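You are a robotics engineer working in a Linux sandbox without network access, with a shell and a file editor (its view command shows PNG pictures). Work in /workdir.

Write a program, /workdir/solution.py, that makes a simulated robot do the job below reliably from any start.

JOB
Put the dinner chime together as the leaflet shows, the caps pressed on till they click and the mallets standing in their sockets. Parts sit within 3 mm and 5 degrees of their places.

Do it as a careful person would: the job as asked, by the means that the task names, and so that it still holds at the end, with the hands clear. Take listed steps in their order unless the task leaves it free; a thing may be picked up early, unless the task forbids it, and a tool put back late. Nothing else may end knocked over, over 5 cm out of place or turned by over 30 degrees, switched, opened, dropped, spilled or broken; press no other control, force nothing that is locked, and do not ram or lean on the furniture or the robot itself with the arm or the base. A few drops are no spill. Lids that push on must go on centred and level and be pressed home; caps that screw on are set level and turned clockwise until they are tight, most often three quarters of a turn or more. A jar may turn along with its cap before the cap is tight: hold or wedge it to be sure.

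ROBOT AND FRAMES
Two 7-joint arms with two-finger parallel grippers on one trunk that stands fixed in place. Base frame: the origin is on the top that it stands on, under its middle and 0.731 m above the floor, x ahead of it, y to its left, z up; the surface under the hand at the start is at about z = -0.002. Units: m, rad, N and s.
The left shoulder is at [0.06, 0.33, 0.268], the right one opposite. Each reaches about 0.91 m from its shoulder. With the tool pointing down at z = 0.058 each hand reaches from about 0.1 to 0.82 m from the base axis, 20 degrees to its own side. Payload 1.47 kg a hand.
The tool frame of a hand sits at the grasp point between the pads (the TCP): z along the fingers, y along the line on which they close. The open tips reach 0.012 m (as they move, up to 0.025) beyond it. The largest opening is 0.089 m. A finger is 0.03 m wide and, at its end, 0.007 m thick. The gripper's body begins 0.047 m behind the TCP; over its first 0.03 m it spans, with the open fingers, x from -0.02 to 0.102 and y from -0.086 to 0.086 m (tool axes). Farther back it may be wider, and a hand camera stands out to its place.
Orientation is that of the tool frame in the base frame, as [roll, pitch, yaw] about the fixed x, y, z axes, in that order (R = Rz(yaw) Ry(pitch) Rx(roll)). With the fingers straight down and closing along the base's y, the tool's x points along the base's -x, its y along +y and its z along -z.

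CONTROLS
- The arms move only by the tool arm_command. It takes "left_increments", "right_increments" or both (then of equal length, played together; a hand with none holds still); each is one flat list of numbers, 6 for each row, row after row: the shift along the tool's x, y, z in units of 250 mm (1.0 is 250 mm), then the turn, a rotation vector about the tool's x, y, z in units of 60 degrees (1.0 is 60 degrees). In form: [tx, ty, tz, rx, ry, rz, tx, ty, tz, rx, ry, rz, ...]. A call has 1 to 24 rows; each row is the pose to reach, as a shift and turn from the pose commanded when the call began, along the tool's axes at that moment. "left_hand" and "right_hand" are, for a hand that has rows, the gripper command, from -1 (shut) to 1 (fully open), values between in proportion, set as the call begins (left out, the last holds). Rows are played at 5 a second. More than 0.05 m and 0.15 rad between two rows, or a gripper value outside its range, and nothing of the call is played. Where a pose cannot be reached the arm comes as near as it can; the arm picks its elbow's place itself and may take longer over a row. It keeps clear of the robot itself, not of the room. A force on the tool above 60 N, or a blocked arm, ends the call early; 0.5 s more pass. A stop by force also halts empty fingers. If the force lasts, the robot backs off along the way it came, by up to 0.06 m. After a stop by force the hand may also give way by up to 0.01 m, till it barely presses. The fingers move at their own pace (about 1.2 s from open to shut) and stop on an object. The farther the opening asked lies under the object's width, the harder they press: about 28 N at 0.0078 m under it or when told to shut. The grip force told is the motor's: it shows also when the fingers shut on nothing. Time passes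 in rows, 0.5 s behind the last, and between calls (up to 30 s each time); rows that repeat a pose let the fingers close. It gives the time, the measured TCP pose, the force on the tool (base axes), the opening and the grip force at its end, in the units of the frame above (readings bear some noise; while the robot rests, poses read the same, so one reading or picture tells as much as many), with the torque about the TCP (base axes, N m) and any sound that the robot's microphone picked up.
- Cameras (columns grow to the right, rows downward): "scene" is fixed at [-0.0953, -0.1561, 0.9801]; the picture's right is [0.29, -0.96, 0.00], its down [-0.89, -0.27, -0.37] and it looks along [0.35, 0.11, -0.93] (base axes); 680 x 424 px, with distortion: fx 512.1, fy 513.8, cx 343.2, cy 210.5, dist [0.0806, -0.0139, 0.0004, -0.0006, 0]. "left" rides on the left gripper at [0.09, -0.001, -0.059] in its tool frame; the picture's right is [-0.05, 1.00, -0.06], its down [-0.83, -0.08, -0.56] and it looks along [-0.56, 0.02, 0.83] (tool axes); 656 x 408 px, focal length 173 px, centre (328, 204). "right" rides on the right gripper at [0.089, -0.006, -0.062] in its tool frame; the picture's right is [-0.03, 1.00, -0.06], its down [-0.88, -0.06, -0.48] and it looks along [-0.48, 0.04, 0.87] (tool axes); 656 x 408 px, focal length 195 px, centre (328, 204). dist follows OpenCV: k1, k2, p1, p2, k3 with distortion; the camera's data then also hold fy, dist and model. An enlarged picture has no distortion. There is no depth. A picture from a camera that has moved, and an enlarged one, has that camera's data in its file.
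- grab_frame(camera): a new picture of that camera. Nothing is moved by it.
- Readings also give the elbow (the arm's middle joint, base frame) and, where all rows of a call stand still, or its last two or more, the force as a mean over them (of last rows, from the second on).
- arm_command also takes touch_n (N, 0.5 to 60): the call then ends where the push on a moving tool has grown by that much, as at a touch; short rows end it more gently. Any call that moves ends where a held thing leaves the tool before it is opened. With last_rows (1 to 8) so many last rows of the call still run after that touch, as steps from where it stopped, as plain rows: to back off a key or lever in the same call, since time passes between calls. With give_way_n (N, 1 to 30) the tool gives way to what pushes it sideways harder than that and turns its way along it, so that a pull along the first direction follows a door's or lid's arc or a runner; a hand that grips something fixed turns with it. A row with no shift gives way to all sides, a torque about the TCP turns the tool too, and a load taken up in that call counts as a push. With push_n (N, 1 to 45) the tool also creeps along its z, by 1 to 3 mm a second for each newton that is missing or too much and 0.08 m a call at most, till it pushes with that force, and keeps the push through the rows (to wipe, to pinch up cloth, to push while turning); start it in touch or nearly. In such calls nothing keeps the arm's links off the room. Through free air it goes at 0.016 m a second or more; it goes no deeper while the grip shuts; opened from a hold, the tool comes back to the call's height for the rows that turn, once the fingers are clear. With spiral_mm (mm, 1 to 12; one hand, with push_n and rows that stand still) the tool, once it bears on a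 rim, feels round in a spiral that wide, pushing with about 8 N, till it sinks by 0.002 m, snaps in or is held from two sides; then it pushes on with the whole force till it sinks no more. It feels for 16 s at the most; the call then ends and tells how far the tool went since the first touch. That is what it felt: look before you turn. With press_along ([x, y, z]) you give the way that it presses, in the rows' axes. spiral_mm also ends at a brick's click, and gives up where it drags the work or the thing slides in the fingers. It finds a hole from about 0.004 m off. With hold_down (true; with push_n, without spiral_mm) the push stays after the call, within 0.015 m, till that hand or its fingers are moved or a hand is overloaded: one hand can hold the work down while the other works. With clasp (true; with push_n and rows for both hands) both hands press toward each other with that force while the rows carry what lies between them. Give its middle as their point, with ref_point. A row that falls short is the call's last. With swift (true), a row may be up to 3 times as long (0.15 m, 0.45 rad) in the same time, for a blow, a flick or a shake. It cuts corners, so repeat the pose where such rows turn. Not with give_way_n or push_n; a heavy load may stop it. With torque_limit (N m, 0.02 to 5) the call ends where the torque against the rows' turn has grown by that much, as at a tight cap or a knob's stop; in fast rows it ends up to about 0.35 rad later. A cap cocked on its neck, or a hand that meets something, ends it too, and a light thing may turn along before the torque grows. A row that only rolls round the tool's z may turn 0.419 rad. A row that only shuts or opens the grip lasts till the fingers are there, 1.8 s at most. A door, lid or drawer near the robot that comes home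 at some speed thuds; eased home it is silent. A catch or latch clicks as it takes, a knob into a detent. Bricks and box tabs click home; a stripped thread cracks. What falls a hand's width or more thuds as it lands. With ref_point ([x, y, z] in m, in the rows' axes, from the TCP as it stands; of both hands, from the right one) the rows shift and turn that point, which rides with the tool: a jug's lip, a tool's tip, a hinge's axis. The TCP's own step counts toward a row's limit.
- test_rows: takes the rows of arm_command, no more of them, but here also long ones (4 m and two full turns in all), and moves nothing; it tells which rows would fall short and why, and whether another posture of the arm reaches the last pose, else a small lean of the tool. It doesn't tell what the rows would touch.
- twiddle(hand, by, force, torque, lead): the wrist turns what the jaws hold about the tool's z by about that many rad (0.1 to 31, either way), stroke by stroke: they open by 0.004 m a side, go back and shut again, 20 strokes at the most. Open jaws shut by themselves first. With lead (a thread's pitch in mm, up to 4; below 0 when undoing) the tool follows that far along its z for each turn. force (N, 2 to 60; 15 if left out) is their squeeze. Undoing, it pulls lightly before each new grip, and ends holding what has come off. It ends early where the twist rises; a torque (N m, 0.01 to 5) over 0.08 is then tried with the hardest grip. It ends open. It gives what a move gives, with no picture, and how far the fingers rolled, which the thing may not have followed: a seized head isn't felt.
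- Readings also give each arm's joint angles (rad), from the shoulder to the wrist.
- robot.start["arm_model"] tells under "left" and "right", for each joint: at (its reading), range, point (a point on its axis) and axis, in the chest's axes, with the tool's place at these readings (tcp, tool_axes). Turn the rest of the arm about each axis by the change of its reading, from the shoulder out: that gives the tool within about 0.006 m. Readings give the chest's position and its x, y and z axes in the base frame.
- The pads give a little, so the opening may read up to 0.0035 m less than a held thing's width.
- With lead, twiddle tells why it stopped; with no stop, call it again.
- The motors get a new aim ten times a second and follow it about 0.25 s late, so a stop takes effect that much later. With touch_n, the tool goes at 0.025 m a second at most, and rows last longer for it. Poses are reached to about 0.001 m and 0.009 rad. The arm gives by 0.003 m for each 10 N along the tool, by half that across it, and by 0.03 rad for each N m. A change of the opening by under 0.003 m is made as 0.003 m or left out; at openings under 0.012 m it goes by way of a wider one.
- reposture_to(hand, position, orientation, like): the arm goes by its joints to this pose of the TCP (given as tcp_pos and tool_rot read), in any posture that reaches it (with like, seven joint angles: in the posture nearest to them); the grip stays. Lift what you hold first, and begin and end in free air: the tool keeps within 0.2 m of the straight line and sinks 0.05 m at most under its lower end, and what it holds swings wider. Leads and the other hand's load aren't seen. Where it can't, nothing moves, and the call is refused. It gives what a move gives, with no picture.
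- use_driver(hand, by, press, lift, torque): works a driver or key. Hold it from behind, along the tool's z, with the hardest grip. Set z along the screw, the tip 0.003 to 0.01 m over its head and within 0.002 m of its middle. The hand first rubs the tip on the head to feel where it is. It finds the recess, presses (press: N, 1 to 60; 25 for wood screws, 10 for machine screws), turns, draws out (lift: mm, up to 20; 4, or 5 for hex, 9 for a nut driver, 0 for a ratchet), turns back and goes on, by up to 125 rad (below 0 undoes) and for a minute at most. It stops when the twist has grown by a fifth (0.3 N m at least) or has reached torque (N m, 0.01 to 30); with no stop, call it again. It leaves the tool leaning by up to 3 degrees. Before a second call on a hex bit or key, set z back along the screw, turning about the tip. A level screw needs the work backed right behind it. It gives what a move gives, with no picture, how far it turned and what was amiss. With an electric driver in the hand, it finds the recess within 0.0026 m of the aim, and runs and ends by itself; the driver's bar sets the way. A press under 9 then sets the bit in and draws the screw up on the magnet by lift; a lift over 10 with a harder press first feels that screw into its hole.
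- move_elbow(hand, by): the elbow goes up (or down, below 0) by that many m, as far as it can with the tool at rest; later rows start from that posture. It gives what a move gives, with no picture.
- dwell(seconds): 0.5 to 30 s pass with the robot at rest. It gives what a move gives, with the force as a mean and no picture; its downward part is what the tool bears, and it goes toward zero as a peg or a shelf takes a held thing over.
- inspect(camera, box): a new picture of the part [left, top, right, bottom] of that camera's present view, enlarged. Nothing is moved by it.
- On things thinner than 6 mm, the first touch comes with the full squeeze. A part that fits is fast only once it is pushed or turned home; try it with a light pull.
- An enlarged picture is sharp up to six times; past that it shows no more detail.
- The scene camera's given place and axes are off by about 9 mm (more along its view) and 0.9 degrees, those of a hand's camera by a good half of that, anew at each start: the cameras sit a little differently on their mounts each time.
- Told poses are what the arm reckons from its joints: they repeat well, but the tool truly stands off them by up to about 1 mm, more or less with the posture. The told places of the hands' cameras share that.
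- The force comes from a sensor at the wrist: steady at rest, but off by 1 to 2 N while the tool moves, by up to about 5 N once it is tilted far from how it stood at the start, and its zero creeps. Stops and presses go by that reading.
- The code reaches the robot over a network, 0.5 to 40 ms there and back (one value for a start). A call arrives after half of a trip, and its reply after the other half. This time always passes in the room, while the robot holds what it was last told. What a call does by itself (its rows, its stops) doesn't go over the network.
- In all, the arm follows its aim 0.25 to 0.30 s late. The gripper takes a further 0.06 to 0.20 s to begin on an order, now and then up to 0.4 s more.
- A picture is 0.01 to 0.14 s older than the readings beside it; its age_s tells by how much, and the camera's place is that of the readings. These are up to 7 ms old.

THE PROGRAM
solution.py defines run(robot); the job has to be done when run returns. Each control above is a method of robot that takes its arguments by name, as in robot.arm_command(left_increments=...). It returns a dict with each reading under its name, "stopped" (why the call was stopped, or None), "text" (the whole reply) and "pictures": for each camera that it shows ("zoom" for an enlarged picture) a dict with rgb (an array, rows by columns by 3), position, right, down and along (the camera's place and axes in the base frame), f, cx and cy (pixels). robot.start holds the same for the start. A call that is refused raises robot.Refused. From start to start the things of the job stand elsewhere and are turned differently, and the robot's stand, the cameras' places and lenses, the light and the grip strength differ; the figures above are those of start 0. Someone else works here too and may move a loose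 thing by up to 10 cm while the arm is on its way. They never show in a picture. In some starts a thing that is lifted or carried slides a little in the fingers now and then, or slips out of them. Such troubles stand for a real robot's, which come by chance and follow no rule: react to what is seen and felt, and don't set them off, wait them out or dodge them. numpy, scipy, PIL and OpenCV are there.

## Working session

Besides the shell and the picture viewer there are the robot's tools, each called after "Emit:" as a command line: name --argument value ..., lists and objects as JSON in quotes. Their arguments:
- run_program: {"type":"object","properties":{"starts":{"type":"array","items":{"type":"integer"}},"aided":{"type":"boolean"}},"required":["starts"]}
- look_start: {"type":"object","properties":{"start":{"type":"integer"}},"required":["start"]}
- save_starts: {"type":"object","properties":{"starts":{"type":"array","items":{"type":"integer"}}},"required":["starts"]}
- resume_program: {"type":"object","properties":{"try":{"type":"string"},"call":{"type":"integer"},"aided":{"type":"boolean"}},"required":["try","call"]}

Start 0 reads:
clock: 0.0
left_tcp_pos: [0.3831, 0.0824, 0.3392]
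left_tool_rot: [3.141, 0.0, -3.14]
left_contact_force: [0.0, 0.0, 0.0]
left_moment: [0.0, 0.0, 0.0]
left_width: 0.089
left_finger_force: 0.1
left_joint angles: [0.848, -0.246, -0.169, 1.976, -0.042, 1.408, -2.449]
left_elbow: [0.0528, 0.352, 0.5649]
right_tcp_pos: [0.3924, -0.2451, 0.3212]
right_tool_rot: [3.14, 0.0, 3.141]
right_contact_force: [0.0, 0.0, 0.0]
right_moment: [0.0, 0.0, 0.0]
right_width: 0.089
right_finger_force: 0.1
right_joint angles: [1.11, -0.614, -0.637, 2.199, -0.351, 1.464, -2.538]
right_elbow: [0.028, -0.4638, 0.5318]
chest position: [0.0001, -0.0, 0.2677]
chest axes: [[1.0, -0.0003, 0.0], [0.0003, 1.0, 0.0], [0.0, 0.0, 1.0]]
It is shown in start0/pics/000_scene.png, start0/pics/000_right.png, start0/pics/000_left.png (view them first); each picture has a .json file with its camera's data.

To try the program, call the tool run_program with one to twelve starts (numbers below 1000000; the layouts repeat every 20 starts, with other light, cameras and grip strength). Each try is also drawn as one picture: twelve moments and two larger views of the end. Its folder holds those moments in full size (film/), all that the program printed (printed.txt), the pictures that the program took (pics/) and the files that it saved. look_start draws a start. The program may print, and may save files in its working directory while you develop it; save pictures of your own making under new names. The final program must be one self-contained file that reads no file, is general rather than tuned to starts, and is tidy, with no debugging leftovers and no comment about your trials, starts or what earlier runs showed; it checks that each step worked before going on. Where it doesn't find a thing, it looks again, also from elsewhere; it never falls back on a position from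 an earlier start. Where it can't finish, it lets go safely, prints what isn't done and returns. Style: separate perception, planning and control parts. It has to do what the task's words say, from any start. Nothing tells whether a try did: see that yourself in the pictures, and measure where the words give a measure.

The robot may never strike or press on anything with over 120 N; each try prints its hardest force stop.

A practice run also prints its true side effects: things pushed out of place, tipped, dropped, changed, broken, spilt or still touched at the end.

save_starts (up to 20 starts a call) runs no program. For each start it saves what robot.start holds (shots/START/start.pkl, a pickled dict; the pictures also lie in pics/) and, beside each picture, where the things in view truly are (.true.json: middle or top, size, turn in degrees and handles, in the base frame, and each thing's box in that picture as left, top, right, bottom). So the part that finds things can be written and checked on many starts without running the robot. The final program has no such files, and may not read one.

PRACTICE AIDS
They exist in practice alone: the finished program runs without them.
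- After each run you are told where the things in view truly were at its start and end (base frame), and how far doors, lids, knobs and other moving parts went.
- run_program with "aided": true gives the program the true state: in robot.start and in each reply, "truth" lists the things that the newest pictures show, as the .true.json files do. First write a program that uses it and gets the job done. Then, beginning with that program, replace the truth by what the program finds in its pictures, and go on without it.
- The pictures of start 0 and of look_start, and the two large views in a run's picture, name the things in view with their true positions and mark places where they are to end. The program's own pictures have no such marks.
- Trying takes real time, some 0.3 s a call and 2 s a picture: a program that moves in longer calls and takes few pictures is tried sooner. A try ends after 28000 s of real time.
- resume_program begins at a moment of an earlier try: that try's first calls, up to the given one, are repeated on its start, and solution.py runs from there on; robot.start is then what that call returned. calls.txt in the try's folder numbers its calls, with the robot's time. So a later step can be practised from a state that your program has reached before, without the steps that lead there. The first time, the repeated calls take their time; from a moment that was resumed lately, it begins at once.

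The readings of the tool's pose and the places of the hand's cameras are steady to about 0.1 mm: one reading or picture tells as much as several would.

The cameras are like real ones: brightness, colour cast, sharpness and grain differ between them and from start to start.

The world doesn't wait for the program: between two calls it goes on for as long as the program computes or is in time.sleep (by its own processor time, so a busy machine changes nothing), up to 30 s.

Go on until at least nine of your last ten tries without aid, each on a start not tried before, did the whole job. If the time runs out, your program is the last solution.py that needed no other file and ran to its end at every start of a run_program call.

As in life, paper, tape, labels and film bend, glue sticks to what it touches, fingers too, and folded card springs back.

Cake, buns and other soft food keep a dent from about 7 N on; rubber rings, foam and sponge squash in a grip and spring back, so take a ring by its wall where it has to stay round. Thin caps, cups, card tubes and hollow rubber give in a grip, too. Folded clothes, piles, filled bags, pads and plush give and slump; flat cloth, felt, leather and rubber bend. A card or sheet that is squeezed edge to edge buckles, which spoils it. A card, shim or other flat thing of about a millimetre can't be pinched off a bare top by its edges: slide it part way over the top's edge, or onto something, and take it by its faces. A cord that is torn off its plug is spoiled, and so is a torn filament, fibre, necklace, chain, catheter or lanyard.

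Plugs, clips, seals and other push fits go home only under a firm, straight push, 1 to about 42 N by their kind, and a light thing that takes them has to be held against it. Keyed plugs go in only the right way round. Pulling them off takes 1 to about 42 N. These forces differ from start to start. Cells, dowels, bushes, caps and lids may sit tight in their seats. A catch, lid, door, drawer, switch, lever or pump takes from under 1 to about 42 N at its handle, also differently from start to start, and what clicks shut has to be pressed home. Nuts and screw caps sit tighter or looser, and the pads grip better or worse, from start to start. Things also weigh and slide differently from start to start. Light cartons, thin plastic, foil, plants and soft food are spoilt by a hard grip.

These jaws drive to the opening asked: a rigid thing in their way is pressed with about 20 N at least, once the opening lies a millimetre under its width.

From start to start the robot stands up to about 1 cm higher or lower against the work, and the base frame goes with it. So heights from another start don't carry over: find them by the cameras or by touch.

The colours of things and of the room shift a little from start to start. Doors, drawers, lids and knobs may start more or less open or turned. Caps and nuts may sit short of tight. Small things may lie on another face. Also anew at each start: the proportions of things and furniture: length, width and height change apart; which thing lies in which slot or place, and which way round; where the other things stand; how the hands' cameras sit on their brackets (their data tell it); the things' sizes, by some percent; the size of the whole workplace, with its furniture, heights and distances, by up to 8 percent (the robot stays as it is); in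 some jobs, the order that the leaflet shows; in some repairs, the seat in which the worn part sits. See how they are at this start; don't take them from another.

```bash
cd /workdir && ls -laR . | head -50 && cat start0/pics/*.json; nproc; free -g; python3 -c "import cv2, numpy, scipy; print(cv2.__version__, numpy.__version__, scipy.__version__)"; pip list 2>/dev/null | head -100
```

```text
.:
total 16
drwxr-xr-x  4 agent agent 4096 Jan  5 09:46 .
drwxr-xr-x 22 root  root  4096 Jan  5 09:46 ..
drwxr-xr-x  2 agent agent 4096 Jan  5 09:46 pics
drwxr-xr-x  3 agent agent 4096 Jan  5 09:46 start0

./pics:
total 8
drwxr-xr-x 2 agent agent 4096 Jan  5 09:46 .
drwxr-xr-x 4 agent agent 4096 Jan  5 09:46 ..

./start0:
total 12
drwxr-xr-x 3 agent agent 4096 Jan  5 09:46 .
drwxr-xr-x 4 agent agent 4096 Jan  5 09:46 ..
drwxr-xr-x 2 agent agent 4096 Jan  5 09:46 pics

./start0/pics:
total 1256
drwxr-xr-x 2 agent agent   4096 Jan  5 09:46 .
drwxr-xr-x 3 agent agent   4096 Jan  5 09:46 ..
-rw-r--r-- 1 agent agent    193 Jan  1  1970 000_left.json
-rw-r--r-- 1 agent agent 355326 Jan  1  1970 000_left.png
-rw-r--r-- 1 agent agent    198 Jan  1  1970 000_right.json
-rw-r--r-- 1 agent agent 409403 Jan  1  1970 000_right.png
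-rw-r--r-- 1 agent agent    279 Jan  1  1970 000_scene.json
-rw-r--r-- 1 agent agent 498204 Jan  1  1970 000_scene.png
{"position": [0.2942, 0.0806, 0.3982], "right": [0.048, 0.997, 0.06], "down": [0.8273, -0.0732, 0.557], "along": [0.5598, 0.0229, -0.8283], "f": 172.6, "cx": 328.0, "cy": 204.0, "age_s": 0.053}{"position": [0.3028, -0.2511, 0.3831], "right": [0.0313, 0.9974, 0.0639], "down": [0.8748, -0.0582, 0.481], "along": [0.4835, 0.0409, -0.8744], "f": 195.3, "cx": 328.0, "cy": 204.0, "age_s": 0.038}{"position": [-0.0953, -0.1561, 0.9801], "right": [0.2946, -0.9556, 0.0], "down": [-0.8892, -0.2741, -0.3663], "along": [0.3501, 0.1079, -0.9305], "f": 512.1, "cx": 343.2, "cy": 210.5, "fy": 513.8, "dist": [0.0806, -0.0139, 0.0004, -0.0006, 0], "model": "radial", "age_s": 0.072}2
               total        used        free      shared  buff/cache   available
Mem:               3           0           3           0           0           3
Swap:              0           0           0
4.12.0 2.3.5 1.16.1
```

View /workdir/start0/pics/000_scene.png

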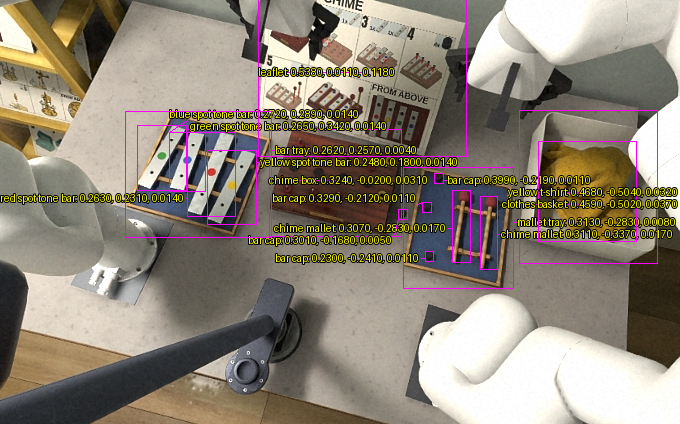

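View /workdir/start0/pics/000_right.png

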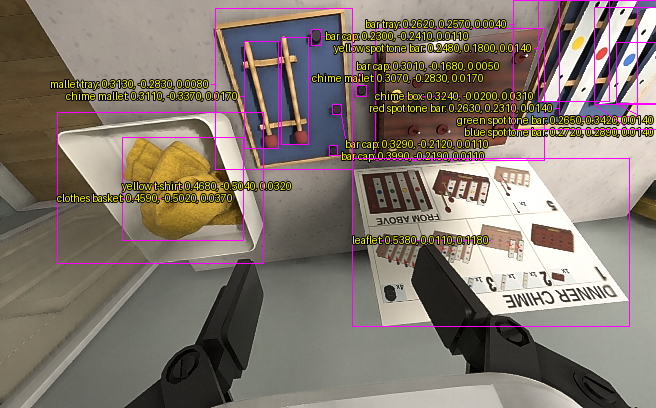

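View /workdir/start0/pics/000_left.png

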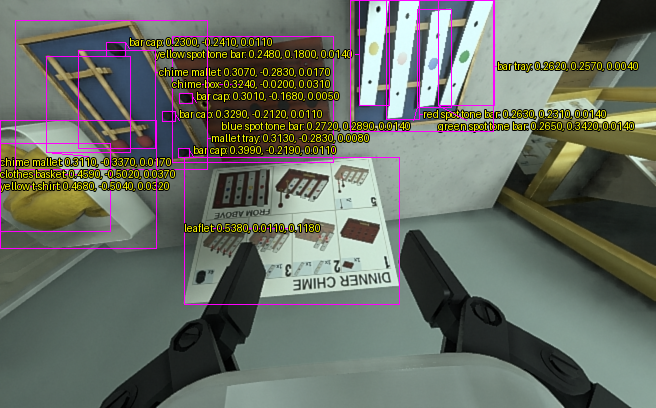

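Emit:
save_starts --starts '[0,1,2,3,4,5,6,7,8,9,10,11,12,13,14,15,16,17,18,19]'

```text
shots/0: start.pkl, pics/000_scene.true.json, pics/000_right.true.json, pics/000_left.true.json
shots/1: start.pkl, pics/000_scene.true.json, pics/000_right.true.json, pics/000_left.true.json
shots/2: start.pkl, pics/000_scene.true.json, pics/000_right.true.json, pics/000_left.true.json
shots/3: start.pkl, pics/000_scene.true.json, pics/000_right.true.json, pics/000_left.true.json
shots/4: start.pkl, pics/000_scene.true.json, pics/000_right.true.json, pics/000_left.true.json
shots/5: start.pkl, pics/000_scene.true.json, pics/000_right.true.json, pics/000_left.true.json
shots/6: start.pkl, pics/000_scene.true.json, pics/000_right.true.json, pics/000_left.true.json
shots/7: start.pkl, pics/000_scene.true.json, pics/000_right.true.json, pics/000_left.true.json
shots/8: start.pkl, pics/000_scene.true.json, pics/000_right.true.json, pics/000_left.true.json
shots/9: start.pkl, pics/000_scene.true.json, pics/000_right.true.json, pics/000_left.true.json
shots/10: start.pkl, pics/000_scene.true.json, pics/000_right.true.json, pics/000_left.true.json
shots/11: start.pkl, pics/000_scene.true.json, pics/000_right.true.json, pics/000_left.true.json
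shots/12: start.pkl, pics/000_scene.true.json, pics/000_right.true.json, pics/000_left.true.json
shots/13: start.pkl, pics/000_scene.true.json, pics/000_right.true.json, pics/000_left.true.json
shots/14: start.pkl, pics/000_scene.true.json, pics/000_right.true.json, pics/000_left.true.json
shots/15: start.pkl, pics/000_scene.true.json, pics/000_right.true.json, pics/000_left.true.json
shots/16: start.pkl, pics/000_scene.true.json, pics/000_right.true.json, pics/000_left.true.json
start 17: the simulator could not run this start; take another
shots/18: start.pkl, pics/000_scene.true.json, pics/000_right.true.json, pics/000_left.true.json
shots/19: start.pkl, pics/000_scene.true.json, pics/000_right.true.json, pics/000_left.true.json
```

```bash
cd /workdir && ls shots/0 shots/0/pics && cat shots/0/pics/000_scene.true.json && python3 -c "
import pickle
d=pickle.load(open('shots/0/start.pkl','rb'))
for k,v in d.items():
    if k=='pictures':
        for c,p in v.items(): print(c,{a:(b.shape if hasattr(b,'shape') and b.size>9 else b) for a,b in p.items()})
    else: print(k,repr(v))
"; python3 -m pip list 2>/dev/null; which gcc g++
```

```text
shots/0:
pics
start.pkl

shots/0/pics:
000_left.json
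000_left.png
000_left.true.json
000_right.json
000_right.png
000_right.true.json
000_scene.json
000_scene.png
000_scene.true.json
{"time_s": 0.0, "things": [{"name": "chime box", "centre": [0.324, -0.02, 0.031], "size": [0.24, 0.175, 0.066], "yaw": -86.0, "tilt": 0, "foot_top_z": [-0.002, 0.064], "box": [269, 129, 401, 236]}, {"name": "red spot tone bar", "centre": [0.263, 0.231, 0.014], "size": [0.03, 0.187, 0.008], "yaw": 92.0, "tilt": 0, "foot_top_z": [0.01, 0.018], "box": [187, 132, 235, 216]}, {"name": "yellow spot tone bar", "centre": [0.248, 0.18, 0.014], "size": [0.03, 0.165, 0.008], "yaw": 87.0, "tilt": 0, "foot_top_z": [0.01, 0.018], "box": [207, 150, 256, 224]}, {"name": "green spot tone bar", "centre": [0.265, 0.342, 0.014], "size": [0.03, 0.148, 0.008], "yaw": 86.0, "tilt": 0, "foot_top_z": [0.01, 0.018], "box": [137, 125, 186, 190]}, {"name": "blue spot tone bar", "centre": [0.272, 0.289, 0.014], "size": [0.03, 0.132, 0.008], "yaw": -85.0, "tilt": 0, "foot_top_z": [0.01, 0.018], "box": [169, 132, 205, 191]}, {"name": "chime mallet", "centre": [0.307, -0.283, 0.017], "size": [0.024, 0.024, 0.152], "yaw": -85.0, "tilt": 90, "foot_top_z": [0.003, 0.031], "box": [452, 190, 470, 262]}, {"name": "chime mallet", "centre": [0.311, -0.337, 0.017], "size": [0.024, 0.024, 0.152], "yaw": -85.0, "tilt": 90, "foot_top_z": [0.003, 0.031], "box": [480, 196, 497, 269]}, {"name": "bar cap", "centre": [0.301, -0.168, 0.005], "size": [0.016, 0.016, 0.015], "yaw": -82.0, "tilt": 0, "foot_top_z": [-0.002, 0.012], "box": [398, 209, 407, 219]}, {"name": "bar cap", "centre": [0.23, -0.241, 0.011], "size": [0.016, 0.016, 0.015], "yaw": 49.0, "tilt": 0, "foot_top_z": [0.004, 0.018], "box": [425, 251, 433, 261]}, {"name": "bar cap", "centre": [0.329, -0.212, 0.011], "size": [0.016, 0.016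, 0.015], "yaw": -113.0, "tilt": 0, "foot_top_z": [0.004, 0.018], "box": [422, 202, 431, 212]}, {"name": "bar cap", "centre": [0.399, -0.219, 0.011], "size": [0.016, 0.016, 0.015], "yaw": 154.0, "tilt": 0, "foot_top_z": [0.004, 0.018], "box": [434, 173, 443, 183]}, {"name": "leaflet", "centre": [0.538, 0.011, 0.118], "size": [0.374, 0.192, 0.24], "yaw": -89.0, "tilt": 0, "foot_top_z": [-0.002, 0.238], "box": [258, -6, 466, 156]}, {"name": "mallet tray", "centre": [0.313, -0.283, 0.008], "size": [0.187, 0.217, 0.021], "yaw": -85.0, "tilt": 0, "foot_top_z": [-0.002, 0.018], "box": [403, 167, 513, 288]}, {"name": "yellow t-shirt", "centre": [0.468, -0.504, 0.032], "corners": [[0.359, -0.557, 0.009], [0.432, -0.601, 0.003], [0.559, -0.431, 0.005], [0.51, -0.405, 0.005]], "top_z": 0.107, "own_corners": [[0.459, -0.429, 0.003], [0.471, -0.497, 0.003], [0.378, -0.557, 0.003], [0.538, -0.447, 0.003]], "lies_open": 0.21, "neck": [0.452, -0.586, 0.006], "box": [538, 141, 636, 241]}, {"name": "bar tray", "centre": [0.262, 0.257, 0.004], "size": [0.227, 0.227, 0.012], "yaw": -88.0, "tilt": 0, "foot_top_z": [-0.002, 0.01], "box": [125, 111, 271, 237]}, {"name": "clothes basket", "centre": [0.459, -0.502, 0.037], "size": [0.256, 0.218, 0.078], "yaw": -176.0, "tilt": 0, "foot_top_z": [-0.002, 0.076], "box": [519, 110, 657, 263]}]}stopped None
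text 'clock: 0.0\nleft_tcp_pos: [0.3831, 0.0824, 0.3392]\nleft_tool_rot: [3.141, 0.0, -3.14]\nleft_contact_force: [0.0, 0.0, 0.0]\nleft_moment: [0.0, 0.0, 0.0]\nleft_width: 0.089\nleft_finger_force: 0.1\nleft_joint angles: [0.848, -0.246, -0.169, 1.976, -0.042, 1.408, -2.449]\nleft_elbow: [0.0528, 0.352, 0.5649]\nright_tcp_pos: [0.3924, -0.2451, 0.3212]\nright_tool_rot: [3.14, 0.0, 3.141]\nright_contact_force: [0.0, 0.0, 0.0]\nright_moment: [0.0, 0.0, 0.0]\nright_width: 0.089\nright_finger_force: 0.1\nright_joint angles: [1.11, -0.614, -0.637, 2.199, -0.351, 1.464, -2.538]\nright_elbow: [0.028, -0.4638, 0.5318]\nchest position: [0.0001, -0.0, 0.2677]\nchest axes: [[1.0, -0.0003, 0.0], [0.0003, 1.0, 0.0], [0.0, 0.0, 1.0]]'
clock 0.0
left_tcp_pos [0.3831, 0.0824, 0.3392]
left_tool_rot [3.141, 0.0, -3.14]
left_contact_force [0.0, 0.0, 0.0]
left_moment [0.0, 0.0, 0.0]
left_width 0.089
left_finger_force 0.1
left_joint angles [0.848, -0.246, -0.169, 1.976, -0.042, 1.408, -2.449]
left_elbow [0.0528, 0.352, 0.5649]
right_tcp_pos [0.3924, -0.2451, 0.3212]
right_tool_rot [3.14, 0.0, 3.141]
right_contact_force [0.0, 0.0, 0.0]
right_moment [0.0, 0.0, 0.0]
right_width 0.089
right_finger_force 0.1
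right_joint angles [1.11, -0.614, -0.637, 2.199, -0.351, 1.464, -2.538]
right_elbow [0.028, -0.4638, 0.5318]
chest position [0.0001, -0.0, 0.2677]
chest axes [[1.0, -0.0003, 0.0], [0.0003, 1.0, 0.0], [0.0, 0.0, 1.0]]
scene {'position': array([-0.0953, -0.1561,  0.9801]), 'right': array([ 0.2946, -0.9556,  0.    ]), 'down': array([-0.8892, -0.2741, -0.3663]), 'along': array([ 0.3501,  0.1079, -0.9305]), 'f': 512.1, 'cx': 343.2, 'cy': 210.5, 'fy': 513.8, 'dist': array([ 0.0806, -0.0139,  0.0004, -0.0006,  0.    ]), 'model': 'radial', 'age_s': 0.072, 'rgb': (424, 680, 3)}
right {'position': array([ 0.3028, -0.2511,  0.3831]), 'right': array([0.0313, 0.9974, 0.0639]), 'down': array([ 0.8748, -0.0582,  0.481 ]), 'along': array([ 0.4835,  0.0409, -0.8744]), 'f': 195.3, 'cx': 328.0, 'cy': 204.0, 'age_s': 0.038, 'rgb': (408, 656, 3)}
left {'position': array([0.2942, 0.0806, 0.3982]), 'right': array([0.048, 0.997, 0.06 ]), 'down': array([ 0.8273, -0.0732,  0.557 ]), 'along': array([ 0.5598,  0.0229, -0.8283]), 'f': 172.6, 'cx': 328.0, 'cy': 204.0, 'age_s': 0.053, 'rgb': (408, 656, 3)}
arm_model {'left': {'at': [0.84806, -0.24679, -0.16895, 1.97641, -0.04136, 1.40848, -2.4494], 'range': [[-3.05433, 3.05433], [-2.02458, 2.05949], [-3.05433, 3.05433], [-0.05236, 3.15905], [-3.05433, 3.05433], [-1.65806, 3.10669], [-3.05433, 3.05433]], 'point': [[0.06, 0.33, 0.0], [0.06, 0.33, 0.0], [0.0127, 0.3837, 0.2842], [0.0525, 0.3519, 0.2968], [0.3247, 0.1311, 0.318], [0.3247, 0.1311, 0.318], [0.3833, 0.0826, 0.221]], 'axis': [[0.0, 0.0, -1.0], [0.75, 0.6615, 0.0], [0.1616, -0.1832, -0.9697], [0.6314, 0.7744, -0.0411], [-0.7607, 0.6288, 0.1614], [0.6371, 0.7708, -0.0003], [0.0, 0.0004, 1.0]], 'slides': [False, False, False, False, False, False, False], 'tcp': [0.3833, 0.0825, 0.0712], 'tool_axes':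 [[-1.0, -0.0015, 0.0], [-0.0015, 1.0, -0.0004], [0.0, -0.0004, -1.0]]}, 'right': {'at': [1.10951, -0.61418, -0.63705, 2.19946, -0.35099, 1.46433, -2.53719], 'range': [[-3.05433, 3.05433], [-2.02458, 2.05949], [-3.05433, 3.05433], [-0.05236, 3.15905], [-3.05433, 3.05433], [-1.65806, 3.10669], [-3.05433, 3.05433]], 'point': [[0.06, -0.33, 0.0], [0.06, -0.33, 0.0], [-0.0152, -0.4812, 0.2395], [0.0281, -0.4642, 0.2638], [0.3299, -0.2883, 0.2999], [0.3299, -0.2883, 0.2999], [0.3924, -0.245, 0.2029]], 'axis': [[0.0, 0.0, 1.0], [-0.8955, 0.4451, 0.0], [-0.2565, -0.5161, 0.8172], [-0.5035, 0.7931, 0.3428], [0.8182, 0.5652, -0.1059], [-0.5683, 0.8228, 0.0009], [-0.0003, 0.0009, -1.0]], 'slides': [False, False, False, False, False, False, False], 'tcp': [0.3924, -0.2449, 0.0531], 'tool_axes': [[-1.0, 0.0, 0.0003], [0.0, 1.0, 0.0009], [-0.0003, 0.0009, -1.0]]}}which: no gcc in (/usr/local/sbin:/usr/local/bin:/usr/sbin:/usr/bin:/sbin:/bin)
which: no g++ in (/usr/local/sbin:/usr/local/bin:/usr/sbin:/usr/bin:/sbin:/bin)
```

Emit:
look_start --start 1

```text
clock: 0.0
left_tcp_pos: [0.4349, 0.1568, 0.2933]
left_tool_rot: [3.142, -0.002, 3.142]
left_contact_force: [0.0, 0.0, 0.0]
left_moment: [0.0, 0.0, 0.0]
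left_width: 0.0888
left_finger_force: 0.1
left_joint angles: [0.841, -0.237, -0.367, 2.084, -0.087, 1.283, -2.632]
left_elbow: [0.06, 0.358, 0.564]
right_tcp_pos: [0.4044, -0.225, 0.2819]
right_tool_rot: [3.142, 0.0, -3.141]
right_contact_force: [0.0, 0.0, 0.0]
right_moment: [0.0, 0.0, 0.0]
right_width: 0.0888
right_finger_force: 0.1
right_joint angles: [1.124, -0.536, -0.672, 2.265, -0.335, 1.325, -2.534]
right_elbow: [0.0402, -0.4471, 0.5409]
chest position: [0.0, 0.0001, 0.2679]
chest axes: [[1.0, 0.0001, 0.0], [-0.0001, 1.0, 0.0], [0.0, 0.0, 1.0]]
pictures: runs/002_start1/pics/000_scene.png, runs/002_start1/pics/000_right.png, runs/002_start1/pics/000_left.png
```

```bash
cd /workdir && mkdir -p dev && python3 -c "
import pickle, numpy as np, cv2, os
ims=[]
for s in range(20):
    p=f'shots/{s}/start.pkl'
    if not os.path.exists(p): continue
    d=pickle.load(open(p,'rb'))
    im=d['pictures']['scene']['rgb'][:,:,::-1].copy()
    cv2.putText(im,str(s),(10,30),0,1,(0,255,255),2)
    ims.append(im)
ims.append(ims[0]*0)
for k in range(0,20,4):
    cv2.imwrite(f'dev/m{k//4}.png',np.vstack([np.hstack(ims[k:k+2]),np.hstack(ims[k+2:k+4])]))
"
```

```text
(no output)
```

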